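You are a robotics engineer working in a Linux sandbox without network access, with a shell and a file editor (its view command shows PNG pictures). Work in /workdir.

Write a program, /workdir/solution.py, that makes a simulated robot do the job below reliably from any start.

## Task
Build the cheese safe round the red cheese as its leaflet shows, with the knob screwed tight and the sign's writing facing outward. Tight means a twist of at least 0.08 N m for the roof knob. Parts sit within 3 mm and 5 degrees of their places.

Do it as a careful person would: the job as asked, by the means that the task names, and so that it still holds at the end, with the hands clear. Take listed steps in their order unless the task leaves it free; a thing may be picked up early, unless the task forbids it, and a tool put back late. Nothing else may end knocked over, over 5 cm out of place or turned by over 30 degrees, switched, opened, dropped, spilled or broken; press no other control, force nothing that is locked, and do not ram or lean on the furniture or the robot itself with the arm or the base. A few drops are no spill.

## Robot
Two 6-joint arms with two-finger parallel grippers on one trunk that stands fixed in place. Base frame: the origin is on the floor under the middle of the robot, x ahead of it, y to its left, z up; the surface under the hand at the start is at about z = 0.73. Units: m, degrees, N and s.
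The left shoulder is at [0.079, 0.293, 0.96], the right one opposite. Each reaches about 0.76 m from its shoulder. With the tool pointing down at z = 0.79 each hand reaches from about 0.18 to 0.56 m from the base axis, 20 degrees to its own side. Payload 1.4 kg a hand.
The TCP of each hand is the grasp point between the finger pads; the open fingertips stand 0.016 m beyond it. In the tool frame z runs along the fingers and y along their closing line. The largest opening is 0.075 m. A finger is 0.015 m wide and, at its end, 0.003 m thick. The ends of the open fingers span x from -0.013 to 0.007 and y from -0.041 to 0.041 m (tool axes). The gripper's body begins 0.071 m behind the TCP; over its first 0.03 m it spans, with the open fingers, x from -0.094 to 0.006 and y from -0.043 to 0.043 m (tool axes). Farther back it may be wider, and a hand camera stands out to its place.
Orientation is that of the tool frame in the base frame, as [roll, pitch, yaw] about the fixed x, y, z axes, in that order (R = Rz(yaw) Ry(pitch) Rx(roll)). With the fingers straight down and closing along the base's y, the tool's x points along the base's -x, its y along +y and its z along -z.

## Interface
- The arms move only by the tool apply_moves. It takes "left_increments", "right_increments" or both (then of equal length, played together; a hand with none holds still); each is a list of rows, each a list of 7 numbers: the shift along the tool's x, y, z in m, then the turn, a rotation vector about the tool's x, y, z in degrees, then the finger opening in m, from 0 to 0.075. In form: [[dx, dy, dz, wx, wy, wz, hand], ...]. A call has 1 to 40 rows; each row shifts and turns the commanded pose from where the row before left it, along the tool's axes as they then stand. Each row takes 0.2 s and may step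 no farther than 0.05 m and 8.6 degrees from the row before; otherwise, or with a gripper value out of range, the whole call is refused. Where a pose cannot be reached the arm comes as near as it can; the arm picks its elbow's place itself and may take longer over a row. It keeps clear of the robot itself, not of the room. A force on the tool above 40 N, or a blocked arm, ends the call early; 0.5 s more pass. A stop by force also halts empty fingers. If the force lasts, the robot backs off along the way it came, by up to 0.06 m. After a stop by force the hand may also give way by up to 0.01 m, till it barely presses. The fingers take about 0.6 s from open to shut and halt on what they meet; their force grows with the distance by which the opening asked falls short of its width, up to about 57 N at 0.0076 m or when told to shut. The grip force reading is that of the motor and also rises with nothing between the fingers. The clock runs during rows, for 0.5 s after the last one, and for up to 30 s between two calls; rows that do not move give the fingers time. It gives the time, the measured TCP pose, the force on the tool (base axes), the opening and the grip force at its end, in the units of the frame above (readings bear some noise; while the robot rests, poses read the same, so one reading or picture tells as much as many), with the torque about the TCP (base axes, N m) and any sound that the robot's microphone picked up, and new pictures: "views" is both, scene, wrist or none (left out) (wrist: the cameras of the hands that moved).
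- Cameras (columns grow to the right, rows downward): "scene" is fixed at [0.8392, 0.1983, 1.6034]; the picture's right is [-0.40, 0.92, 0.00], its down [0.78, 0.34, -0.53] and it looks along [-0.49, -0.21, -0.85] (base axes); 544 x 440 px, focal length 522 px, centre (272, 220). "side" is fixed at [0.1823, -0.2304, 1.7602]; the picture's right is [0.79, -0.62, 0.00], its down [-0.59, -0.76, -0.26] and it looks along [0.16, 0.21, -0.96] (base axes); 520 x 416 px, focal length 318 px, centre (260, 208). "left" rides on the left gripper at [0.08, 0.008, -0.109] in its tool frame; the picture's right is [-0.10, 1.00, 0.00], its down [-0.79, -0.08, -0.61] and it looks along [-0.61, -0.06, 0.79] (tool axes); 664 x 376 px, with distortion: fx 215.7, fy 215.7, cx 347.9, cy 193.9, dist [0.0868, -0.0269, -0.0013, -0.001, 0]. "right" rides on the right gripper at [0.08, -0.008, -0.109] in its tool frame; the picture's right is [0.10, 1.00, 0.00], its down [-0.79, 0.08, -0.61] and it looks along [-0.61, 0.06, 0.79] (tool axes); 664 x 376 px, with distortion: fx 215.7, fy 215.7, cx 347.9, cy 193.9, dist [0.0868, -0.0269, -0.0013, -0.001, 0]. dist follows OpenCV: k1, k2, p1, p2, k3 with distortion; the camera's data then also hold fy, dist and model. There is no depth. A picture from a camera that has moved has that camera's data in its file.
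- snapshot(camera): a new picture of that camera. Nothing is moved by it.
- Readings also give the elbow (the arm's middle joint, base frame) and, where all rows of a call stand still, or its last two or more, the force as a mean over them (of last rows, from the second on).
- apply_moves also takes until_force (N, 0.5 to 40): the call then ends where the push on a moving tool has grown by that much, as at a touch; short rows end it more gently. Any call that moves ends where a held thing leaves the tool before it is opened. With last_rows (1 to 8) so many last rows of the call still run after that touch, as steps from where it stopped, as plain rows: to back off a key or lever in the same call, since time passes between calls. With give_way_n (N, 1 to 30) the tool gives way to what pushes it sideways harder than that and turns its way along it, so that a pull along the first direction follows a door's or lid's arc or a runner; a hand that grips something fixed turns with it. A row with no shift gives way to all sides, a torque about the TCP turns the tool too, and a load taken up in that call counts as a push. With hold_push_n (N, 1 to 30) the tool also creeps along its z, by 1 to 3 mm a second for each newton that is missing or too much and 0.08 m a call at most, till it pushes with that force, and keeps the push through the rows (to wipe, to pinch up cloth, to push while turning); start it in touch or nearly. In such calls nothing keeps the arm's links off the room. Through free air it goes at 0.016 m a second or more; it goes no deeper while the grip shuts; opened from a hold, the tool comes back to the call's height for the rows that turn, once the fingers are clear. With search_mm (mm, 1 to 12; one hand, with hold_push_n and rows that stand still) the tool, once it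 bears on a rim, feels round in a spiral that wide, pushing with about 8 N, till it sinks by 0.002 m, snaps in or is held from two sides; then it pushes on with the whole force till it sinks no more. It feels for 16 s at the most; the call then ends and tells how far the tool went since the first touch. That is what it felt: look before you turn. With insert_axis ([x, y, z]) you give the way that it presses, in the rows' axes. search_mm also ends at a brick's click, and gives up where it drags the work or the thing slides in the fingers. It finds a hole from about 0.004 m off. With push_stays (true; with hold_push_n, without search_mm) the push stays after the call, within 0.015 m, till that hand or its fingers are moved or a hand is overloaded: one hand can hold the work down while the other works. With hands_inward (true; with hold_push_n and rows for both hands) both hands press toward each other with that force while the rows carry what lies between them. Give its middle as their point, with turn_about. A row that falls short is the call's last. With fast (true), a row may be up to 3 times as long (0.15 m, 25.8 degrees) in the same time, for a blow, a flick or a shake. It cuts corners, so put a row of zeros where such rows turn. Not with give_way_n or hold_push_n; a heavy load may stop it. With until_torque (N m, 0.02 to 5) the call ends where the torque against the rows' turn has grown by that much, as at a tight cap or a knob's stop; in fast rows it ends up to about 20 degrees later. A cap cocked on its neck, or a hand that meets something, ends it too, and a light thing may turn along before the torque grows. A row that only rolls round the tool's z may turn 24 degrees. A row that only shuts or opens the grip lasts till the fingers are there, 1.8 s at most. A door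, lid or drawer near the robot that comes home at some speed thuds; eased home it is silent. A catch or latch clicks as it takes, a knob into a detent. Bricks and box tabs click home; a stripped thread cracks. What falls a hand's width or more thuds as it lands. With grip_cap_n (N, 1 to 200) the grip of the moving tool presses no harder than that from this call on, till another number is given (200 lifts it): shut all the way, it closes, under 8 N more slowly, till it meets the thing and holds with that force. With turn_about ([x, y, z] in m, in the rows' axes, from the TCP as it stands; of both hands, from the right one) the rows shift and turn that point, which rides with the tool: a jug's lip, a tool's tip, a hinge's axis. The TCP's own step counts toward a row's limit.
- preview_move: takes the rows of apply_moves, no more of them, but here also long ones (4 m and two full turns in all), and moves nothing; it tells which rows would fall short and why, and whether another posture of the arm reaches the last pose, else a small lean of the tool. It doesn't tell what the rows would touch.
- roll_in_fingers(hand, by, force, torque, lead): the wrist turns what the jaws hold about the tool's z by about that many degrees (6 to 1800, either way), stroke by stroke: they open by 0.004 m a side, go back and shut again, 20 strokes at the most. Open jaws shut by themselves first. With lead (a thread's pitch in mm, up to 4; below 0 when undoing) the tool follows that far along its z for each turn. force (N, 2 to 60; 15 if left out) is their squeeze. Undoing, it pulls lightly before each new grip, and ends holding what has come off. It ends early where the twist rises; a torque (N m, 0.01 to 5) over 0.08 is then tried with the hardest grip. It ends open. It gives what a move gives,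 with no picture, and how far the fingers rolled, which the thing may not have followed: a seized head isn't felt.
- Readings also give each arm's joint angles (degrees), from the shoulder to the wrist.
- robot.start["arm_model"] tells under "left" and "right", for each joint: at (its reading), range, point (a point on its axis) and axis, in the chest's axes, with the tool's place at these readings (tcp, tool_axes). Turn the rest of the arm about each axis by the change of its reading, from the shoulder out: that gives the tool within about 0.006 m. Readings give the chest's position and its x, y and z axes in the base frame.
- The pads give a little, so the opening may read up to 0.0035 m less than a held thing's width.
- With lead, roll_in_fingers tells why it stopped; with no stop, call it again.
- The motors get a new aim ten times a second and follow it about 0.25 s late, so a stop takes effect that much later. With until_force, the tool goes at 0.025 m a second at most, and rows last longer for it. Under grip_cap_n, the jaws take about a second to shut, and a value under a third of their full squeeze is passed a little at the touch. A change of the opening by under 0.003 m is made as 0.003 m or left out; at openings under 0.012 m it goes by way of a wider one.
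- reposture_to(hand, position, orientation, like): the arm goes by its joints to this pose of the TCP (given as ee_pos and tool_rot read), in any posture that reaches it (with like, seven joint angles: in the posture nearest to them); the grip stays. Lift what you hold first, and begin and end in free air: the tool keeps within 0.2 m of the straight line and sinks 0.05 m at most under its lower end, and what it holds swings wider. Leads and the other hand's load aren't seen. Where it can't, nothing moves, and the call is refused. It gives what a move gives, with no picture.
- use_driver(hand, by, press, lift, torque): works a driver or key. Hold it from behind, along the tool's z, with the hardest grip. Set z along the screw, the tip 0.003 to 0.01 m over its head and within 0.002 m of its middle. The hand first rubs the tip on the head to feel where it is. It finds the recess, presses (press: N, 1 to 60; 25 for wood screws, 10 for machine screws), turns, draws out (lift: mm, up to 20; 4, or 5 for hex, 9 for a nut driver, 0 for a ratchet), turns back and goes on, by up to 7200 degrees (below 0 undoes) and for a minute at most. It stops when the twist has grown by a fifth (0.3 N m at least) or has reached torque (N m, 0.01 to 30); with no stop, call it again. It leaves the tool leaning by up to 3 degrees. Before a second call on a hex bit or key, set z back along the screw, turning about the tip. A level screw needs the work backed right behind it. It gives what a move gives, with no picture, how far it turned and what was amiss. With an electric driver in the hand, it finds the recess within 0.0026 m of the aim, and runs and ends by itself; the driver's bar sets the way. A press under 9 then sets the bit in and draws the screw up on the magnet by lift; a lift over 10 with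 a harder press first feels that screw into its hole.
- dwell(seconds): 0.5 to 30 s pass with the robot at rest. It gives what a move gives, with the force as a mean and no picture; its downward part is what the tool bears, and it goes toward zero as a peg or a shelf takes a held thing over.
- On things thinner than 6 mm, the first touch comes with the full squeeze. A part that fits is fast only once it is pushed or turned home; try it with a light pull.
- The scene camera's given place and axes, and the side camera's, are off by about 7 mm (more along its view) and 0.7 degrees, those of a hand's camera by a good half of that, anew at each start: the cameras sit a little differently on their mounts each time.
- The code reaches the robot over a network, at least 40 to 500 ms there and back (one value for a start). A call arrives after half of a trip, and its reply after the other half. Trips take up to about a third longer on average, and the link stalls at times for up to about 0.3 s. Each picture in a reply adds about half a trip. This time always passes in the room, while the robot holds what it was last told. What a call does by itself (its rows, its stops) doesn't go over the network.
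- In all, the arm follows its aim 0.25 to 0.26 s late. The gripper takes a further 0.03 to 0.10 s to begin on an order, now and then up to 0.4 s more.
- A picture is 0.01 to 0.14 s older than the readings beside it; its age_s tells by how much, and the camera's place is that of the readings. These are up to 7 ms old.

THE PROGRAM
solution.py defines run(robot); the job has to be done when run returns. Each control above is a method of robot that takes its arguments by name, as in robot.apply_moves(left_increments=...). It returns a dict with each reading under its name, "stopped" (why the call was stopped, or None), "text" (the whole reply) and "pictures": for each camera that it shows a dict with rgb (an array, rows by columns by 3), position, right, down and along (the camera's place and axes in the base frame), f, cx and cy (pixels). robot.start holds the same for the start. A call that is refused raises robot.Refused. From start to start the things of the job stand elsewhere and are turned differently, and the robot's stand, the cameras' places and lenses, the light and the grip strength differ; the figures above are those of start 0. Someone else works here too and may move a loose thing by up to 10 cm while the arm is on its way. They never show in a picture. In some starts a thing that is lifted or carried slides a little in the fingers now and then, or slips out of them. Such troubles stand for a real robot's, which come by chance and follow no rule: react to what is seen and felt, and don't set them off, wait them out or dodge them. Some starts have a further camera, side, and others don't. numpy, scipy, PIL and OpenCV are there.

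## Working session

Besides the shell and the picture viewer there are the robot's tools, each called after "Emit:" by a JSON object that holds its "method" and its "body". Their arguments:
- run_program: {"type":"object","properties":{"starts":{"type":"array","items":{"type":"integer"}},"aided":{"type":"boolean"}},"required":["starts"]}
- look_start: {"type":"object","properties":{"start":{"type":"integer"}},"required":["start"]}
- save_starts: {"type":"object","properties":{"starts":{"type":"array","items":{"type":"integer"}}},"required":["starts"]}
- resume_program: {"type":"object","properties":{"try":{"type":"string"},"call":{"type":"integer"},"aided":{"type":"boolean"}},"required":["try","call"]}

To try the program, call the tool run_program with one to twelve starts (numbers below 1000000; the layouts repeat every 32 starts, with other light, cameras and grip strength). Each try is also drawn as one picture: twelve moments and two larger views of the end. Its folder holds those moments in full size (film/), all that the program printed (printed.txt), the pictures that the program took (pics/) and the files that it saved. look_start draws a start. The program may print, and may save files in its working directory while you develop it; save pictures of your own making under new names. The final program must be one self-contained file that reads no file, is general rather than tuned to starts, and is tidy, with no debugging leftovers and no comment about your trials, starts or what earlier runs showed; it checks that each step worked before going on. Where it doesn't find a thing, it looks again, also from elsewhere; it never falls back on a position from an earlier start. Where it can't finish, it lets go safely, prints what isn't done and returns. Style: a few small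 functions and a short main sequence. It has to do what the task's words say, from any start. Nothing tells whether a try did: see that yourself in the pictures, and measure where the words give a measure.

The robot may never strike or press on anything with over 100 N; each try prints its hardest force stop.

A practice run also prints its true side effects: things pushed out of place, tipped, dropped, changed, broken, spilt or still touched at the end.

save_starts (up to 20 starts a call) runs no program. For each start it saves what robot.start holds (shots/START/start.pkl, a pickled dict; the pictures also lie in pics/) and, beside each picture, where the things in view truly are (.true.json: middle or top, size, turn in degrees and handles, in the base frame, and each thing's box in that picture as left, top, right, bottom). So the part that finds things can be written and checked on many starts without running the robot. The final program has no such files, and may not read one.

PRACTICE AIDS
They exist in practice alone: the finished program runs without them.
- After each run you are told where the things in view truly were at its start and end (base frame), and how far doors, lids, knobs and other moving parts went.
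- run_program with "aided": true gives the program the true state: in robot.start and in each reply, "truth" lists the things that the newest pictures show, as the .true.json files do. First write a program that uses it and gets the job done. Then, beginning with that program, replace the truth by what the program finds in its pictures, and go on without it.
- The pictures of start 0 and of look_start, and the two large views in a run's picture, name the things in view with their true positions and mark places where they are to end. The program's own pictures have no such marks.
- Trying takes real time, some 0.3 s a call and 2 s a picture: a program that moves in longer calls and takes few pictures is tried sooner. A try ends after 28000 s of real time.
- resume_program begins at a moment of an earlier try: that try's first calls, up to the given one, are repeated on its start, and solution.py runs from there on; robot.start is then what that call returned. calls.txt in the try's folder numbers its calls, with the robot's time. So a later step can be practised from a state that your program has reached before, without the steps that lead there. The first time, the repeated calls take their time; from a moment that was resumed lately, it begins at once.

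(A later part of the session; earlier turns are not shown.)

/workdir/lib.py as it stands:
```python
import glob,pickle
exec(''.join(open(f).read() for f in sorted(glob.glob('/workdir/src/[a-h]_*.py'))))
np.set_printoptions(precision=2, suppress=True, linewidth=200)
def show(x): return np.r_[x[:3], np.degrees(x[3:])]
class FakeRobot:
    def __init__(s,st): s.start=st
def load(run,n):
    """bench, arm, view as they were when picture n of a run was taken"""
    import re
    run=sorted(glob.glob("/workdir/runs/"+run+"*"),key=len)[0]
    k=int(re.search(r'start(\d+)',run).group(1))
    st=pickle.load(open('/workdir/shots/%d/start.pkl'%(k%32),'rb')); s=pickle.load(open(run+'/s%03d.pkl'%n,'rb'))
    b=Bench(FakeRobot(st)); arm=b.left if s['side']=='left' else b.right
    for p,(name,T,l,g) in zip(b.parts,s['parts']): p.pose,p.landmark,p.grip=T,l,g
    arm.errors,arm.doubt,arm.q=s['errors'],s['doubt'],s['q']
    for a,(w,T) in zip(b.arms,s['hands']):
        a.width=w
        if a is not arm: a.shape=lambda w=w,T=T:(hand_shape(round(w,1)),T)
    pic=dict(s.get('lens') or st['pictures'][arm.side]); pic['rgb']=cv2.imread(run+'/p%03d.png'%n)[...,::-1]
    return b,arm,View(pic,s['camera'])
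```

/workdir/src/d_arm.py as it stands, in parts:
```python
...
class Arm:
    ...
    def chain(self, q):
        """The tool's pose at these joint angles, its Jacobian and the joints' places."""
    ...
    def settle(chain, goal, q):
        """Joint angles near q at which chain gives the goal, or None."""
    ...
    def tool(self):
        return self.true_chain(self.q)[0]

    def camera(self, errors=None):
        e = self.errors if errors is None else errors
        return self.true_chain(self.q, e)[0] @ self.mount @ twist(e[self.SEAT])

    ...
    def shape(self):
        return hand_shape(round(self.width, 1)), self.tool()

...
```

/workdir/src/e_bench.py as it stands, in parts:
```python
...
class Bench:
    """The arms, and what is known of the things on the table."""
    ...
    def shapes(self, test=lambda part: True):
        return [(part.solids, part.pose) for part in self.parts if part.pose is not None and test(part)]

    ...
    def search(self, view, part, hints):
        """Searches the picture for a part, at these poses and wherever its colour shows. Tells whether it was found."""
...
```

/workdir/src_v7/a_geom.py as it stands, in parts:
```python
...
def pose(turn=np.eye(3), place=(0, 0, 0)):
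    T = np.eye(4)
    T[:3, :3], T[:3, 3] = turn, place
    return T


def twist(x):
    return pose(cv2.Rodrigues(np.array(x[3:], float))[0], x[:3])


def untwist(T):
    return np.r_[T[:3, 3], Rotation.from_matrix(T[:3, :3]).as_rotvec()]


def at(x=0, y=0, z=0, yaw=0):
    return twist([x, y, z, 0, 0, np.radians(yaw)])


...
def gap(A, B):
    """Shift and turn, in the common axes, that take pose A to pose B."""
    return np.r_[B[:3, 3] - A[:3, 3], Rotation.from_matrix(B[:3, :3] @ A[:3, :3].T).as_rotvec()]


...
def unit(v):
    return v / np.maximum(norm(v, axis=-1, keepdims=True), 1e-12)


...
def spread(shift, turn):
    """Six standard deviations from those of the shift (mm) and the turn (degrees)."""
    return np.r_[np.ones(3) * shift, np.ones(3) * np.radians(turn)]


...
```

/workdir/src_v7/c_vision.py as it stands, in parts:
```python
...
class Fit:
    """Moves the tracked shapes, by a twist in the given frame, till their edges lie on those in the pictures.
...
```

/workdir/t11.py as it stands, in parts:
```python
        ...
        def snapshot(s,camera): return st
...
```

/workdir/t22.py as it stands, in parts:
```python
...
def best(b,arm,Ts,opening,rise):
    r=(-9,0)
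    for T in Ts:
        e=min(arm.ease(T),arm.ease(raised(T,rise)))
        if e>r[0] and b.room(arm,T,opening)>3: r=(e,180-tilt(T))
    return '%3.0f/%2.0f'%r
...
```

View /workdir/v/a.png

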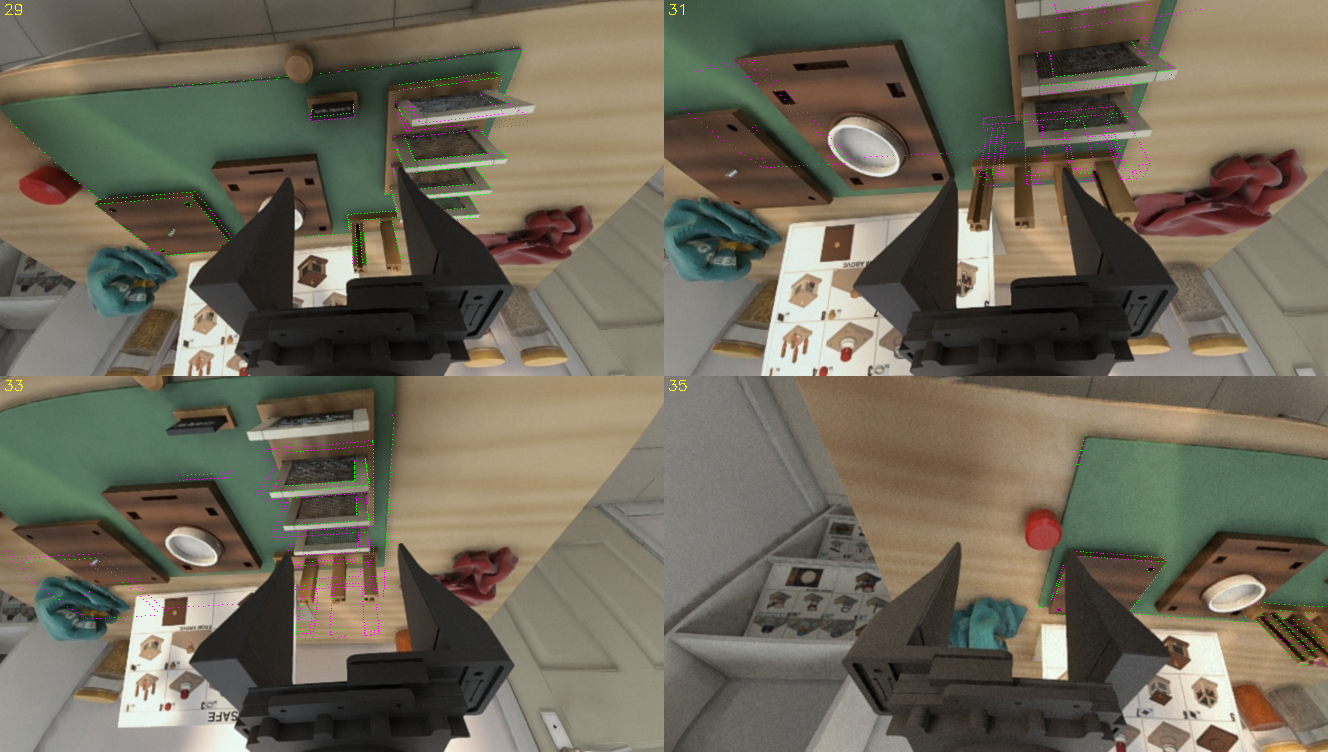

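```bash
cd /workdir; export OMP_NUM_THREADS=1; ls runs/029_start80/pics | head -8; cat runs/029_start80/pics/$(ls runs/029_start80/pics | grep json | sed -n 8p) | cut -c1-700; cat > t34.py <<'E'
from lib import *
import json,sys,re
for d in sys.argv[1:]:
    d='runs/'+d; k=int(re.search(r'start(\d+)',d).group(1))
    b=Bench(FakeRobot(pickle.load(open('shots/%d/start.pkl'%(k%32),'rb'))))
    J=[f for f in sorted(glob.glob(d+'/pics/*.json')) if 'true' not in f and not f.split('/')[-1].startswith('000')]
    out=[];M={}
    for n,f in enumerate(J,1):
        j=json.load(open(f)); s=pickle.load(open(d+'/s%03d.pkl'%n,'rb')); arm=b.left if s['side']=='left' else b.right
        assert s['side'] in f
        T=arm.chain(s['q'])[0]; loc=inv(T)@np.r_[np.array(j['position'])*1000,1]
        M.setdefault(s['side'],[]).append((n,*loc[:3]))
    for side,m in M.items():
        m=np.array(m); e=norm(m[:,1:]-np.median(m[:,1:],0),axis=1)
        print(d,side,np.median(m[:,1:],0),'pct',np.percentile(e,[50,90]),[(int(n),round(float(x),1)) for n,x in zip(m[:,0],e) if x>1])
E
python3 t34.py 029_start80 028_start48 029_start34 029_start37 029_start55 029_start63
```

```text
000_left.json
000_left.png
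000_right.json
000_right.png
000_scene.json
000_scene.png
000_side.json
000_side.png
{"position": [0.2607, 0.2044, 1.0496], "right": [0.3514, 0.936, 0.0233], "down": [0.549, -0.2262, 0.8047], "along": [0.7584, -0.2699, -0.5933], "f": 215.7, "cx": 347.9, "cy": 193.9, "fy": 215.7, "dist": [0.0868, -0.0269, -0.0013, -0.001, 0], "model": "radial", "age_s": 0.025}
runs/029_start80 left [  80.12    7.78 -109.37] pct [0.67 2.71] [(25, 1.9), (31, 4.5), (33, 1.8), (41, 1.8), (43, 1.8), (51, 3.8), (53, 1.8), (61, 2.9), (71, 2.9), (73, 2.1), (83, 1.1), (91, 1.4), (93, 2.1), (101, 2.7)]
runs/029_start80 right [  80.59   -7.5  -109.32] pct [0.43 0.85] [(6, 1.0), (7, 1.0), (12, 1.1), (102, 2.0)]
runs/028_start48 left [  79.84    7.67 -109.46] pct [0.48 1.24] [(1, 1.1), (4, 1.0), (22, 2.0), (24, 2.2), (31, 1.1), (36, 1.7), (41, 1.3), (47, 2.1), (62, 1.4), (76, 1.1), (79, 2.3), (82, 1.8), (99, 1.1), (128, 1.6), (153, 1.3)]
runs/028_start48 right [  80.4    -7.91 -109.67] pct [0.57 1.48] [(17, 1.1), (27, 1.5), (40, 1.1), (42, 1.4), (44, 1.5), (46, 1.6), (48, 1.9), (50, 2.2), (52, 2.5), (98, 1.3), (105, 1.7), (117, 1.5), (123, 1.6), (134, 1.1), (137, 1.0)]
runs/029_start34 left [  80.1     7.85 -109.35] pct [0.35 0.88] [(29, 1.0), (42, 1.0), (51, 1.2), (69, 2.6), (72, 1.0)]
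runs/029_start34 right [  80.08   -8.26 -109.29] pct [0.48 1.36] [(11, 1.1), (17, 1.4), (37, 1.2), (74, 1.3), (81, 1.5), (95, 1.5), (132, 1.7), (135, 1.9), (141, 1.9)]
runs/029_start37 left [  80.18    7.54 -109.12] pct [0.52 1.84] [(39, 2.0), (56, 2.9), (66, 4.4), (67, 2.7), (69, 2.4), (70, 2.8), (74, 2.5), (82, 1.4), (83, 1.2), (84, 2.5), (87, 1.2), (108, 1.2), (124, 1.3), (131, 1.9), (140, 1.1)]
runs/029_start37 right [  80.56   -7.54 -109.25] pct [0.46 0.96] [(19, 2.0), (21, 1.5), (34, 1.1), (107, 1.9), (126, 1.0), (130, 1.2)]
runs/029_start55 left [  80.11    7.76 -109.09] pct [0.39 1.25] [(15, 1.1), (28, 1.0), (52, 1.9), (69, 1.3), (74, 1.2), (81, 1.4), (86, 1.3), (92, 1.3), (96, 1.3), (109, 1.2), (118, 1.1), (125, 1.5), (153, 1.1), (154, 1.1), (155, 1.4), (161, 1.6)]
runs/029_start55 right [  80.02   -7.63 -109.01] pct [0.54 0.97] [(36, 1.2), (44, 1.5), (49, 1.7), (87, 1.6), (94, 1.1), (101, 1.5), (108, 1.3)]
runs/029_start63 left [  80.13    8.01 -109.3 ] pct [0.44 0.91] [(20, 1.3), (36, 1.9), (67, 1.1), (88, 1.2), (120, 1.3), (127, 1.7), (139, 2.8)]
runs/029_start63 right [  76.63   -7.86 -104.71] pct [0.57 1.06] [(16, 1.2), (17, 1.1), (28, 1.2), (37, 1.0), (47, 1.2), (48, 1.2), (110, 1.9), (112, 1.4), (125, 1.0)]
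```

```bash
cd /workdir; export OMP_NUM_THREADS=1; cat > t35.py <<'E'
from lib import *
import sys
R=pickle.load(open('runs/'+sys.argv[1]+'/rec.pkl','rb'))
for r in R:
    if r[0]==sys.argv[2] and int(sys.argv[3])<=r[5]<=int(sys.argv[4]): print(r[5],np.degrees(r[1]).round(1),np.degrees(r[1]-r[2]).round(1) if r[2] is not None else None,r[3],'off',np.degrees(r[6][6:12]).round(1))
E
python3 t35.py 029_start80 left 74 104; python3 t35.py 028_start48 left 100 116; python3 - <<'E'
from lib import *
import json
for k in range(32):
    st=pickle.load(open('shots/%d/start.pkl'%k,'rb')); b=Bench(FakeRobot(st)); o=[]
    for a in b.arms:
        p=st['pictures'][a.side]; C=pose(np.c_[p['right'],p['down'],p['along']],np.array(p['position'])*1000)
        o.append(show(untwist(inv(a.mount)@inv(a.reading)@C)).round(1))
    if k<3 or abs(np.array(o)).max()>.6: print(k,*o)
print(np.degrees(b.left.limits), st['arm_model']['left']['range'])
E
```

```text
76 [44.9 30.7 73.2 67.  92.7 50. ] [-0.2  0.3  0.  -0.1 -0.2 -0.4] [ 5.  -3.3  1.5] off [ 0.2  1.  -1.4  5.9  0.4 -5.7]
78 [ 12.5  -6.9 135.3  11.9  79.3  -9.4] [ 0.6  0.2 -0.2  0.3  0.5  0.5] [ 4.8 -1.   0.7] off [-0.   1.1 -0.9  5.7  0.3 -5.6]
79 [ 12.3  -7.  135.7  11.2  79.3  -9.4] [ 0.4  0.   0.2 -0.3  0.4  0.5] [ 0.8 -1.4  0.1] off [-0.   1.1 -0.9  5.7  0.3 -5.6]
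82 [28.8 52.5 34.1 74.4 91.7 33.7] [-0.3 -0.8  0.2 -7.9 -0.2 -0.4] [-10.8   7.1  -7.1] off [-0.   1.1 -0.9  5.7  0.3 -5.6]
86 [21.6 12.8 97.4 59.3 91.3 26.9] [ 0.1  0.6 -1.2  0.7 -0.1  0.4] [ 4.5 -2.6  1.7] off [-0.   1.1 -0.9  5.7  0.3 -5.6]
92 [21.7 12.6 98.3 58.7 91.4 26.8] [ 0.2  0.4 -0.3  0.2 -0.   0.2] [ 1.  -1.9 -0.1] off [-2.7  1.3 -0.7  5.1 -0.7 -4.9]
93 [21.6 12.2 88.7 68.9 91.4 26.6] [ 0.   0.   0.1  0.1 -0.  -0.1] [-5.5  2.2 -3. ] off [-2.7  1.3 -0.7  5.1 -0.7 -4.9]
94 [21.6 12.1 88.7 68.8 91.4 26.7] [-0.  -0.1  0.1 -0.1  0.  -0. ] [-0.3 -0.8  0.9] off [-2.7  1.3 -0.7  5.1 -0.7 -4.9]
102 [44.6 30.2 72.8 67.1 93.6 49.6] [ 0.  -0.5  0.3 -0.2  0.2  0.1] [-6.7  6.4 -2.6] off [-5.6  1.  -0.4  4.6  0.1 -4.9]
104 [ 12.4  -6.6 135.   11.6  79.5  -9.3] [ 0.5  0.3 -0.6  0.7  0.4  0.4] [ 5.6 -0.5  0.1] off [-4.6  1.8 -0.9  5.1  0.3 -5.5]
101 [ 34.6  50.6  75.6   2.6 115.2  29.1] [-0.  -0.2  0.4 -0.  -0.1  0. ] [ 0.6 -1.1 -1.4] off [ 1.   0.2 -0.6  6.1  0.2 -5.3]
102 [ 34.6  50.6  75.7   2.5 115.2  29.1] [-0.  -0.2  0.5 -0.1 -0.1 -0. ] [-1.6  0.4  0.1] off [ 1.   0.2 -0.6  6.1  0.2 -5.3]
104 [ 34.5  48.4  73.    8.  115.2  29. ] [-0.1  0.6  0.8 -0.6 -0.1 -0.1] [-7.1  4.2 -1.7] off [ 1.   0.1 -0.6  6.1  0.1 -5.3]
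106 [ 35.   66.   36.2  39.   50.6 -37.8] [-0.1  1.6 -0.7  0.7  0.1  0.2] [ 5.7 -3.7  0.5] off [ 1.   0.1 -0.6  6.1  0.1 -5.3]
107 [ 34.9  65.   37.5  38.3  50.5 -38. ] [-0.2  0.7  0.4  0.2  0.3  0.2] [10.9 -6.6  0.2] off [ 1.   0.1 -0.6  6.1  0.1 -5.3]
108 [ 35.   64.3  38.4  37.5  50.4 -38.2] [-0.   0.   1.3 -0.5  0.1 -0. ] [-5.3  2.2 -0.8] off [ 1.   0.1 -0.6  6.1  0.1 -5.3]
111 [ 35.7  66.9  32.9  37.9  50.9 -37.3] [-0.   0.8 -2.5  1.1  0.3  0. ] [ 6.5 -4.5  1.6] off [ 1.5 -0.2 -0.6  6.2  0.1 -5.1]
112 [ 35.7  64.7  38.3  35.2  50.9 -37.4] [ 0.1  0.4 -1.8  1.2  0.3  0. ] [ 7.5 -5.5  1.8] off [ 1.5 -0.2 -0.6  6.2  0.1 -5.1]
113 [ 35.7  64.5  41.2  33.2  50.9 -37.3] [ 0.1  0.5 -0.6  0.6  0.3  0.1] [ 5.4 -2.9  0.4] off [ 1.5 -0.2 -0.6  6.2  0.1 -5.1]
114 [ 35.7  64.7  40.2  32.8  51.  -37.2] [ 0.  -1.   0.5 -0.3  0.3  0.1] [-5.1  3.2 -0.6] off [ 1.5 -0.2 -0.6  6.2  0.1 -5.1]
115 [ 35.1  64.7  38.8  36.2  50.6 -37.9] [ 0.1  0.4 -0.3  0.6  0.2  0.1] [ 5.2 -2.6 -0.6] off [ 1.5 -0.2 -0.6  6.2  0.1 -5.1]
116 [ 35.2  64.7  38.7  35.5  50.6 -37.9] [ 0.1 -0.1 -0.6  0.4  0.3  0.1] [ 9.7 -5.4  0.3] off [ 1.5 -0.2 -0.6  6.2  0.1 -5.1]
0 [ 0.1 -0.   0.   0.   0.  -0.1] [-0.1 -0.2 -0.2  0.1  0.1  0.1]
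1 [ 0.2  0.3  0.   0.1 -0.1 -0. ] [-0.1  0.4  0.5  0.1  0.   0.1]
2 [-0.1 -0.1  0.1 -0.   0.   0. ] [ 0.3  0.2  0.  -0.   0.   0.1]
3 [-0.2 -0.3 -0.1 -0.1  0.  -0. ] [ 0.7  0.2  0.2 -0.   0.1  0.1]
4 [-0.7 -0.1  0.1  0.1  0.1 -0.1] [ 0.6 -0.3 -0.2  0.   0.1  0.1]
5 [ 0.1  0.4 -0.1 -0.   0.  -0. ] [-0.8 -0.3  0.5 -0.1  0.   0.1]
11 [-0.3  0.  -0.3  0.1  0.  -0.1] [ 0.8 -0.3 -0.1  0.1  0.  -0. ]
18 [-0.2  0.1  0.1  0.  -0.   0. ] [ 0.7 -0.3 -0.  -0.1 -0.   0.1]
21 [-0.5 -0.1 -0.1 -0.  -0.  -0.1] [ 0.7  0.2  0.  -0.1 -0.1  0.1]
[[-148.  173.]
 [ -88.  118.]
 [  23.  175.]
 [ -88.   88.]
 [   2.  178.]
 [-118.  118.]] [[-148.0, 173.0], [-88.0, 118.0], [0.0, 0.0], [2.0, 175.0], [-88.0, 88.0], [2.0, 178.0], [-118.0, 118.0]]
```

```bash
cd /workdir; export OMP_NUM_THREADS=1; cat > t36.py <<'E'
from lib import *
import sys
run=sys.argv[1]
e0=load(run,int(sys.argv[2]))[1].errors
for n in map(int,sys.argv[2:]):
    b,arm,view=load(run,n); arm.errors=e0.copy()
    marks, others = b.shapes(lambda p: p.landmark), b.shapes(lambda p: not p.landmark)
    q0=arm.q.copy(); best=None
    for j,d in [(0,0)]+[(j,d) for j in (0,1,2,3,4) for d in (-6,-3,3,6)]:
        arm.q=q0+np.radians(d)*np.eye(6)[j]; view.camera=arm.camera()
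        fit=Fit([view],marks,others+[arm.shape()],view.camera,spread(4,1),6)
        if best is None or fit.match>best[0]: best=fit.match,view.camera@inv(twist(fit.twist))
    arm.q=q0
    T=best[1]@inv(arm.mount@twist(e0[arm.SEAT])); q=arm.settle(arm.true_chain,T,q0)
    print(n,'m %.2f'%best[0],'q',np.degrees(q0).round(),'dq',np.degrees(q-q0).round(1),'dtool',show(gap(arm.tool(),T)).round(1))
E
python3 t36.py 029_start80 29 31 33 36 39 41 43 51 53; echo; python3 t36.py 028_start48 35 37 39 41
```

```text
29 m 0.69 q [45. 31. 73. 67. 93. 50.] dq [-0.2  0.4 -0.3  0.1  0.3  0.1] dtool [ 1.8  1.1 -1.4  0.4 -0.   0.3]
31 m 0.84 q [29. 53. 34. 74. 92. 34.] dq [-0.  -1.2  9.5 -2.9  0.1  0.3] dtool [-15.4   8.7 -32.    2.6   4.7   0.3]
33 m 0.73 q [22. 13. 97. 59. 91. 27.] dq [ 0.3  0.  -6.1 -0.3  0.1  0.4] dtool [ 25.9 -11.8  25.8  -2.2  -5.9   0.1]
36 m 0.76 q [22. 12. 89. 69. 91. 27.] dq [ 0.3  0.2 -0.1 -0.1 -0.1  0.4] dtool [ 0.2 -2.5 -0.2 -0.2 -0.   0.1]
39 m 0.71 q [45. 30. 73. 67. 94. 50.] dq [-0.   0.3 -0.3  0.1  0.2  0. ] dtool [ 1.  -0.1 -0.5  0.2 -0.1  0.1]
41 m 0.86 q [29. 51. 36. 74. 92. 34.] dq [-0.  -0.6  7.5 -1.4  0.1  0.3] dtool [-15.5   8.7 -27.9   2.6   4.8   0.3]
43 m 0.72 q [22. 13. 98. 58. 91. 27.] dq [ 0.4  0.  -4.8 -0.3  0.1  0.5] dtool [ 20.5 -10.6  19.8  -1.7  -4.7   0.1]
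51 m 0.87 q [29. 51. 37. 75. 92. 34.] dq [-0.1 -0.5  6.9 -1.4  0.1  0.3] dtool [-13.9   8.  -25.5   2.3   4.3   0.4]
53 m 0.73 q [21. 12. 98. 59. 92. 27.] dq [ 0.4  0.1 -2.7 -0.2  0.   0.5] dtool [11.3 -7.2 10.8 -1.  -2.6  0.1]

35 m 0.87 q [ 35.  51.  76.   3. 115.  29.] dq [-0.  -0.  -0.2  0.3 -0.2  0. ] dtool [-0.1 -0.6  0.7 -0.1  0.1 -0.1]
37 m 0.78 q [ 35.  64.  38.  38.  50. -38.] dq [ 0.  -3.5  7.2 -3.3  0.4 -0.2] dtool [-6.4  5.5 -2.9  0.5 -0.1  0.1]
39 m 0.78 q [ 35.  66.  33.  41.  51. -38.] dq [ 0.1 -6.9 14.3 -6.9  0.5 -0.2] dtool [-12.2   8.7  -5.3   0.6  -0.    0.1]
41 m 0.68 q [ 35.  63.  43.  32.  50. -38.] dq [-0.1 -2.3  4.6 -1.8  0.3 -0.5] dtool [-4.4  5.5 -2.   0.5 -0.1 -0. ]
```

```bash
cd /workdir; sed -n '78,88p' runs/029_start80/calls.txt; cp solution.py /tmp/sol_keep.py; cat > solution.py <<'E'
import numpy as np, cv2, pickle
def run(robot):
    def sh(r):
        print({k:r[k] for k in r if k.startswith(('left','time'))})
    sh(robot.start)
    for i in range(3):
        r=robot.snapshot(camera='left'); print([k for k in r], r['pictures']['left']['position'], r['pictures']['left'].get('age_s'))
        cv2.imwrite('a%d.png'%i,np.array(r['pictures']['left']['rgb'])[...,::-1])
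        if i==0: cv2.imwrite('sc.png',np.array(robot.snapshot(camera='scene')['pictures']['scene']['rgb'])[...,::-1])
        sh(robot.dwell(seconds=3))
E
```

```text
78 151.6 s apply_moves
79 153.2 s apply_moves
80 155.4 s apply_moves
81 155.5 s snapshot
82 161.9 s apply_moves
83 162.0 s snapshot
84 166.5 s apply_moves
85 166.6 s snapshot
86 170.4 s apply_moves
87 170.5 s snapshot
88 175.1 s apply_moves
```

Emit:
{"method": "resume_program", "body": {"try": "029_start80", "call": 82, "aided": true}}

```text
start 80: the program ran to its end; ended at 174 s after 7 calls; force stops 0; side effects: none; picture: runs/030_start80/film.png
truly, at the start (base frame, m): corner post middle [0.605, 0.185, 0.802], turned -90.0 degrees; corner post middle [0.605, 0.127, 0.802], turned 0.0 degrees; corner post middle [0.605, 0.069, 0.802], turned -90.0 degrees; corner post middle [0.605, 0.011, 0.802], turned -180.0 degrees; fly screen middle [0.365, 0.13, 0.79], turned -90.0 degrees; fly screen middle [0.411, 0.13, 0.79], turned -90.0 degrees; fly screen middle [0.457, 0.13, 0.79], turned -90.0 degrees; fly screen middle [0.503, 0.13, 0.79], turned -90.0 degrees; cheese dish middle [0.39, -0.275, 0.75], turned -90.0 degrees; waxed cheese truckle middle [0.45, -0.47, 0.751], turned -62.0 degrees; cheese safe roof middle [0.565, -0.34, 0.763], turned -90.0 degrees; slate sign middle [0.36, -0.005, 0.765], turned -90.0 degrees; roof knob middle [0.314, -0.038, 0.745], turned -130.0 degrees; green work board middle [0.49, -0.11, 0.745], turned -90.0 degrees; cheese safe base middle [0.525, -0.122, 0.754], turned -90.0 degrees
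truly, at the end (base frame, m): corner post middle [0.605, 0.185, 0.802], turned -90.0 degrees; corner post middle [0.605, 0.127, 0.802], turned 0.0 degrees; corner post middle [0.605, 0.069, 0.802], turned -90.0 degrees; corner post middle [0.605, 0.011, 0.802], turned 180.0 degrees; fly screen middle [0.36, 0.131, 0.79], turned -90.0 degrees; fly screen middle [0.411, 0.13, 0.79], turned -90.0 degrees; fly screen middle [0.457, 0.13, 0.79], turned -90.0 degrees; fly screen middle [0.503, 0.13, 0.79], turned -90.0 degrees; cheese dish middle [0.536, -0.123, 0.774], turned -86.0 degrees; waxed cheese truckle middle [0.45, -0.47, 0.751], turned -62.0 degrees; cheese safe roof middle [0.565, -0.34, 0.763], turned -90.0 degrees; slate sign middle [0.36, -0.005, 0.765], turned -90.0 degrees; roof knob middle [0.314, -0.038, 0.745], turned -130.0 degrees; green work board middle [0.49, -0.11, 0.745], turned -90.0 degrees; cheese safe base middle [0.524, -0.122, 0.754], turned -90.0 degrees; cheese safe leaflet middle [0.812, -0.203, 0.863], turned -87.0 degrees
{'time_s': 161.9, 'left_ee_pos': [0.5014, 0.0353, 0.9546], 'left_tool_rot': [-170.6, 16.6, -173.4], 'left_contact_force': [-11.1, 6.5, -7.4], 'left_moment': [-0.45, -0.76, -0.09], 'left_grip_width': 0.0748, 'left_grip_force': 0.0, 'left_joint angles': [28.8, 52.5, 0.0, 34.3, 74.3, 91.7, 33.7], 'left_elbow': [0.2611, 0.1897, 1.1211], "left joints allow a turn about the tool's z of": [160.0, -80.0]}
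['stopped', 'text', 'taken', 'truth', 'pictures'] [0.3949 0.0468 1.0311] 0.045
{'time_s': 166.0, 'left_ee_pos': [0.507, 0.0322, 0.9556], 'left_tool_rot': [-169.7, 17.8, -173.1], 'left_contact_force': [-12.2, 6.7, -6.8], 'left_mean force': [-12.09, 7.23, -7.2], 'left_moment': [-0.51, -0.86, -0.01], 'left_grip_width': 0.0748, 'left_grip_force': 0.1, 'left_joint angles': [28.8, 52.6, 0.0, 34.1, 72.9, 91.7, 33.7], 'left_elbow': [0.261, 0.1889, 1.1201]}
['stopped', 'text', 'taken', 'truth', 'pictures'] [0.3961 0.0462 1.0321] 0.028
{'time_s': 169.8, 'left_ee_pos': [0.5072, 0.032, 0.9557], 'left_tool_rot': [-169.6, 17.8, -173.1], 'left_contact_force': [-11.2, 7.4, -6.7], 'left_mean force': [-11.44, 6.61, -7.01], 'left_moment': [-0.56, -0.92, -0.05], 'left_grip_width': 0.0748, 'left_grip_force': 0.1, 'left_joint angles': [28.8, 52.7, 0.0, 34.0, 72.9, 91.7, 33.7], 'left_elbow': [0.2619, 0.189, 1.1199]}
['stopped', 'text', 'taken', 'truth', 'pictures'] [0.3962 0.046  1.0321] 0.038
{'time_s': 173.7, 'left_ee_pos': [0.5073, 0.0319, 0.9558], 'left_tool_rot': [-169.6, 17.8, -173.1], 'left_contact_force': [-11.2, 6.0, -6.4], 'left_mean force': [-11.02, 6.45, -6.69], 'left_moment': [-0.5, -0.91, -0.01], 'left_grip_width': 0.0748, 'left_grip_force': 0.1, 'left_joint angles': [28.8, 52.7, 0.0, 33.9, 72.9, 91.7, 33.7], 'left_elbow': [0.2619, 0.189, 1.1199]}
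```

```bash
cd /workdir; cp /tmp/sol_keep.py solution.py; python3 -c "
import cv2,numpy as np
d='runs/030_start80/'
s=cv2.imread(d+'sc.png'); a=cv2.imread(d+'a0.png'); b=cv2.imread(d+'a2.png')
s=cv2.resize(s,None,fx=752/440,fy=752/440)
cv2.imwrite('v/a.png',np.hstack([s,np.vstack([a,b])]))"
```

```text
(no output)
```

View /workdir/v/a.png

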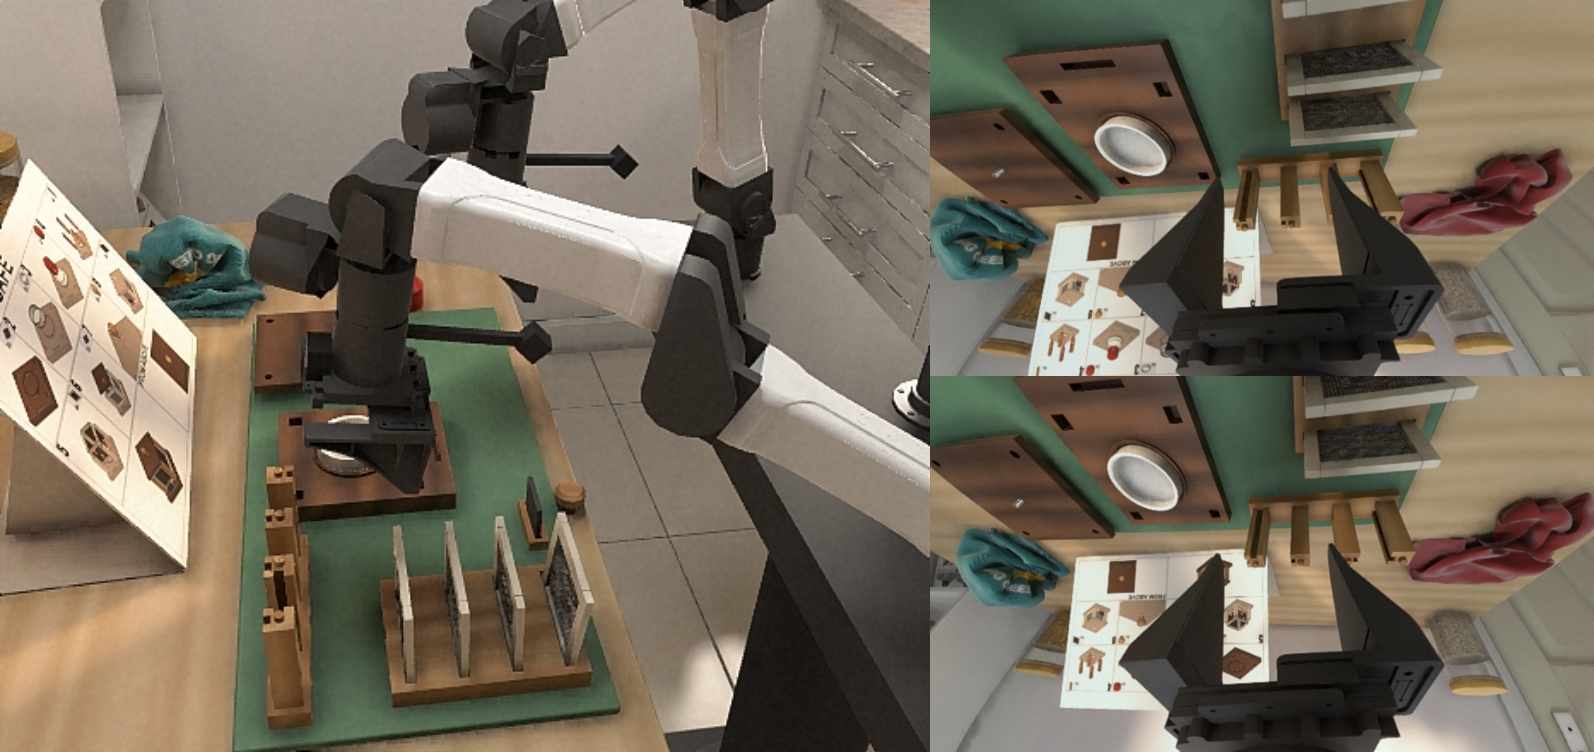

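```bash
cd /workdir; export OMP_NUM_THREADS=1; cat > t37.py <<'E'
from lib import *
import json,sys
def base_errors(run,ns):
    tr=[t for f in glob.glob('shots/%d/pics/*.true.json'%(int(run.split('start')[1])%32)) for t in json.load(open(f))['things'] if 'board' in t['name']][0]
    o=np.array(tr['centre'])*[1000,1000,0]+[45,-12,730]
    for n in ns:
        b,arm,view=load(run,n)
        if n==ns[0]: print(run,arm.side,'board',show(untwist(inv(at(*o))@arm.board@twist(arm.errors[:6]))),'off',np.degrees(arm.errors[6:12]).round(1))
        print(n,arm.side,np.degrees(arm.q).round(),'true-read',show(gap(arm.chain(arm.q)[0],at(*o)@arm.tool())).round(1))
base_errors('029_start80',[26,29,31,33])
base_errors('028_start48',[35,37,39,56,80,100])
base_errors('028_start44',[40,42,60,80,100])
b,arm,view=load('029_start80',31)
for i,q in ((0,[28.8,52.5,34.3,74.3,91.7,33.7]),(1,[28.8,52.6,34.1,72.9,91.7,33.7]),(2,[28.8,52.7,34,72.9,91.7,33.7])):
    view.rgb=cv2.imread('runs/030_start80/a%d.png'%i)[...,::-1].astype(np.float32); q0=np.radians(q)
    marks, others = b.shapes(lambda p: p.landmark), b.shapes(lambda p: not p.landmark); best=None
    for j,d in [(2,d) for d in (-6,-3,0,3,6,9)]:
        arm.q=q0+np.radians(d)*np.eye(6)[j]; view.camera=arm.camera()
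        fit=Fit([view],marks,others+[arm.shape()],view.camera,spread(5,1.5),6)
        if best is None or fit.match>best[0]: best=fit.match,view.camera@inv(twist(fit.twist))
    arm.q=q0; T=best[1]@inv(arm.mount@twist(arm.errors[arm.SEAT])); q=arm.settle(arm.true_chain,T,q0)
    print(i,best[0],np.degrees(q-q0).round(1),show(gap(arm.tool(),T)).round(1),'true-read',show(gap(arm.chain(q0)[0],at(535,-122,730)@T)).round(1))
E
python3 t37.py
```

```text
029_start80 left board [-34.04 -13.34   4.69   0.03  -0.08  -1.8 ] off [ 1.4  0.4 -1.1  5.7  0.5 -5.5]
26 left [39. 36. 78. 45. 91. 14.] true-read [ 8.6 21.4 -8.3  5.4  3.3 -4.7]
29 left [45. 31. 73. 67. 93. 50.] true-read [ 8.1 21.3 -4.9  5.1  3.5 -5.2]
31 left [29. 53. 34. 74. 92. 34.] true-read [ 3.4 18.4 -9.2  4.7  4.5 -4.8]
33 left [22. 13. 97. 59. 91. 27.] true-read [ 1.7 14.3 -3.5  3.3  5.3 -5. ]
028_start48 left board [-35.02  -9.37   4.91  -0.17   0.14  -1.43] off [ 1.   0.2 -0.6  6.1  0.2 -5.3]
35 left [ 35.  51.  76.   3. 115.  29.] true-read [  9.5  18.3 -22.8   8.2   5.2  -2.8]
37 left [ 35.  64.  38.  38.  50. -38.] true-read [ 13.3  14.2 -18.3   4.1   1.   -2.8]
39 left [ 35.  66.  33.  41.  51. -38.] true-read [ 12.5  14.4 -19.9   4.4   1.2  -2.8]
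56 left [ 35.  46.  78.   1. 119.  29.] true-read [  8.4  19.1 -24.6   8.5   5.   -2.9]
80 left [ 26.  60.  49.  37. 102.  27.] true-read [ -1.7  20.4 -20.    6.1   5.8  -3.5]
100 left [ 24.  19. 106.  39.  67. -60.] true-read [ 6.8 11.1 -7.9  3.   2.9 -3.7]
028_start44 right board [-9.11 -4.36 -3.63 -0.23  0.54 -0.23] off [-0.1 -0.1 -0.2  1.8  0.1 -2.5]
40 right [  8.   6. 123.  16.  78. -16.] true-read [-0.  -1.4 -4.  -1.6  1.1  2.1]
42 left [ 9. 58. 43. 56. 94.  7.] true-read [-0.3  1.8  1.  -1.2 -1.  -0. ]
60 left [ 16.  49.  46.  64.  39. -62.] true-read [-1.2  1.2  2.9 -1.2 -1.1 -0. ]
80 left [  7.  14. 115.  50.  71. -82.] true-read [-0.3 -0.5  1.9 -1.2 -1.6  0.3]
100 left [ -0.   9. 120.  21.  74. -26.] true-read [-2.7  0.2  3.2 -0.9 -1.4 -0.1]
0 0.8522724151842631 [-0.  -1.5  9.9 -3.   0.1  0.2] [-16.2   9.1 -30.7   2.5   4.6   0.3] true-read [-12.7  27.5 -39.8   7.    9.3  -4.6]
1 0.8584275837670575 [-0.  -5.  10.1 -5.8  0.2  0.2] [-5.2  3.5 -4.1 -0.2 -0.6  0.2] true-read [ -1.7  22.  -14.    4.7   3.9  -4.5]
2 0.8544261778429084 [ 0.  -5.1 10.3 -5.9  0.2  0.2] [-5.4  3.4 -3.7 -0.2 -0.6  0.3] true-read [ -1.9  21.9 -13.6   4.7   3.8  -4.5]
```

```bash
cd /workdir; export OMP_NUM_THREADS=1; cat > t38.py <<'E'
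from lib import *
import json,sys,re
b,arm,view=load('029_start80',31)
for a in range(2,60,6):
    p=arm.chain(np.radians([30,50,a,40,90,0]))[2]; print(a,norm(p[3]-p[1]).round(1),end='; ')
print()
def wrist(arm,T,q):
    """distance of joint 4 from the shoulder if the tool were at T"""
    q=q.copy()
    lam=spread(1,300*57.3)
    for _ in range(12):   # extra freedom: a stretch of the arm
        A,J,p=arm.chain(q); r=unit(p[3]-p[1]); miss=gap(A,T)
        Jx=np.c_[J[:,[0,1,3,4,5]],np.r_[r,0,0,0]]; s=np.linalg.solve(Jx,miss); q[[0,1,3,4,5]]+=s[:5]
    return norm(p[3]-p[1])+s[5]
rows=[]
for d in sorted(glob.glob('runs/02[6-9]*')):
    k=int(d.split('start')[1])%32
    tr=[t for f in glob.glob('shots/%d/pics/*.true.json'%k) for t in json.load(open(f))['things'] if 'board' in t['name']][0]
    o=np.array(tr['centre'])*[1000,1000,0]+[45,-12,730]
    b=Bench(FakeRobot(pickle.load(open('shots/%d/start.pkl'%k,'rb')))); fits={}
    for l in open(d+'/dev.log'):
        m=re.search(r'fit (\d+) look m ([\d.]+) n (\d+) s ([\d.]+) \[(.*)\]',l)
        if m and (int(m[1]) not in fits or float(m[2])>fits[int(m[1])][0]+.08): fits[int(m[1])]=float(m[2]),np.array(m[5].split(),float)
    for n,(m,tw) in fits.items():
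        if n<12: continue
        s=pickle.load(open(d+'/s%03d.pkl'%n,'rb')); arm=b.left if s['side']=='left' else b.right
        arm.errors,arm.q=s['errors'],s['q']
        if arm.q[2]>np.radians(62): continue
        T=at(*o)@arm.tool(); R=arm.chain(arm.q)[0]; p=arm.chain(arm.q)[2]
        seen=at(*o)@s['camera']@inv(twist(np.r_[tw[:3],np.radians(tw[3:])]))@inv(s['camera'])@arm.tool()
        rows.append((d[5:],n,s['side'][0],m,np.degrees(arm.q[2]),norm(p[3]-p[1]),wrist(arm,T,arm.q),wrist(arm,pose(T[:3,:3],R[:3,3]),arm.q),wrist(arm,seen,arm.q)-wrist(arm,T,arm.q)))
pickle.dump(rows,open('/tmp/rows.pkl','wb'))
rows.sort(key=lambda r:-r[6])
for r in rows[:45]: print(*r[:3],np.array(r[3:]).round(1))
A=np.array([r[3:] for r in rows])
for lo in range(470,530,5):
    s=A[(A[:,3]>lo)&(A[:,3]<=lo+5)]
    if len(s): print(lo,len(s),s[:,0].mean().round(2),s[:,5].mean().round(1),s[:,5].std().round(1))
E
python3 t38.py
```

```text
2 513.6; 8 515.7; 14 516.3; 20 515.6; 26 513.4; 32 509.8; 38 504.8; 44 498.4; 50 490.7; 56 481.6; 
028_start48 39 l [  0.5  32.5 509.4 529.6 531.2  -0.7]
029_start34 48 l [  0.8  29.  511.7 529.2 524.8 -13.4]
029_start37 67 l [  0.9  28.  512.3 525.5 535.9  -2.3]
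029_start80 31 l [  0.2  34.1 508.2 525.2 534.5   0.4]
028_start48 37 l [  0.5  38.4 504.5 525.2 524.9  -0.9]
029_start37 69 l [  0.8  28.  512.3 525.  541.   -4. ]
029_start80 61 l [  0.2  36.9 505.8 524.9 533.6  -0.3]
029_start80 71 l [  0.2  37.  505.7 524.8 533.8  -0.4]
029_start80 51 l [  0.2  36.7 506.  524.  533.3  -1. ]
029_start48 59 l [  0.7  40.6 502.3 523.8 517.4  -7.8]
029_start80 91 l [  0.2  36.1 506.6 523.7 533.1  -1.4]
029_start48 50 l [  0.8  36.9 505.8 523.4 525.6  -2.8]
029_start80 41 l [  0.2  36.  506.6 523.4 533.3  -0.6]
029_start80 101 l [  0.2  37.7 505.1 523.1 532.9  -1. ]
028_start48 47 l [  0.8  33.7 508.5 523.1 531.   -2.7]
029_start48 62 l [  0.3  32.6 509.4 522.9 522.    0.2]
029_start48 58 l [  0.8  36.  506.6 522.9 532.2  -4.9]
029_start37 56 l [  0.8  31.1 510.4 522.6 534.3  -2.3]
028_start48 43 l [  0.8  37.8 505.  522.4 526.7  -4.1]
029_start80 81 l [  0.2  38.9 503.9 522.4 531.1  -0.3]
028_start48 45 l [  0.8  35.9 506.8 522.2 529.   -2.9]
026_start16 29 l [  0.8  41.  501.8 521.3 523.1  -5.5]
026_start16 59 l [  0.8  39.7 503.2 521.3 529.4  -5.7]
028_start39 27 r [  0.8  32.3 509.5 520.9 530.4  -4.3]
026_start16 62 l [  0.9  37.6 505.2 520.6 532.6  -4. ]
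029_start48 48 l [  0.8  42.8 499.9 520.3 520.3  -5. ]
029_start48 60 l [  0.8  39.  503.8 520.1 518.3  -3.4]
028_start48 41 l [  0.6  43.4 499.1 519.9 521.5  -4.2]
029_start37 54 l [  0.9  37.2 505.5 519.4 529.2  -2. ]
029_start48 61 l [  0.8  38.1 504.7 519.2 516.7   0.4]
028_start48 71 l [  0.7  40.7 502.1 518.6 525.   -1.2]
028_start39 42 r [  0.9  34.5 507.8 517.6 528.2  -1.6]
028_start48 62 l [  0.8  42.1 500.6 517.4 521.1  -0.3]
029_start48 66 l [  0.7  39.6 503.2 517.4 531.8  -3. ]
028_start48 72 l [  0.8  41.9 500.8 517.3 530.1  -3.8]
028_start48 79 l [  0.8  40.2 502.6 517.2 531.9  -3.6]
028_start39 33 r [  0.9  35.1 507.3 516.9 527.7  -0.6]
028_start39 25 r [  0.8  39.1 503.6 516.9 524.   -2.6]
029_start48 69 l [  0.8  39.1 503.7 516.7 532.3   0.1]
028_start39 28 r [  0.8  33.2 508.8 516.5 529.7  -0.5]
028_start39 29 r [  0.8  33.2 508.8 516.3 529.8  -0.2]
027_start54 28 r [  0.9  37.6 505.2 516.2 519.6  -1.7]
029_start34 50 l [  0.8  29.  511.7 516.1 527.7  -0.8]
028_start48 82 l [  0.8  40.8 502.  516.  531.3  -2.2]
029_start55 86 l [  0.9  31.2 510.2 515.9 517.6   0.3]
470 50 0.79 0.0 0.5
475 71 0.81 -0.0 0.6
480 102 0.79 0.1 0.8
485 126 0.8 0.1 0.8
490 146 0.8 0.0 0.8
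495 139 0.82 0.1 0.8
500 120 0.83 0.0 0.8
505 105 0.81 -0.1 1.4
510 62 0.78 0.2 1.1
515 30 0.82 -1.1 1.3
520 21 0.56 -2.9 2.1
525 6 0.62 -3.5 4.7
```

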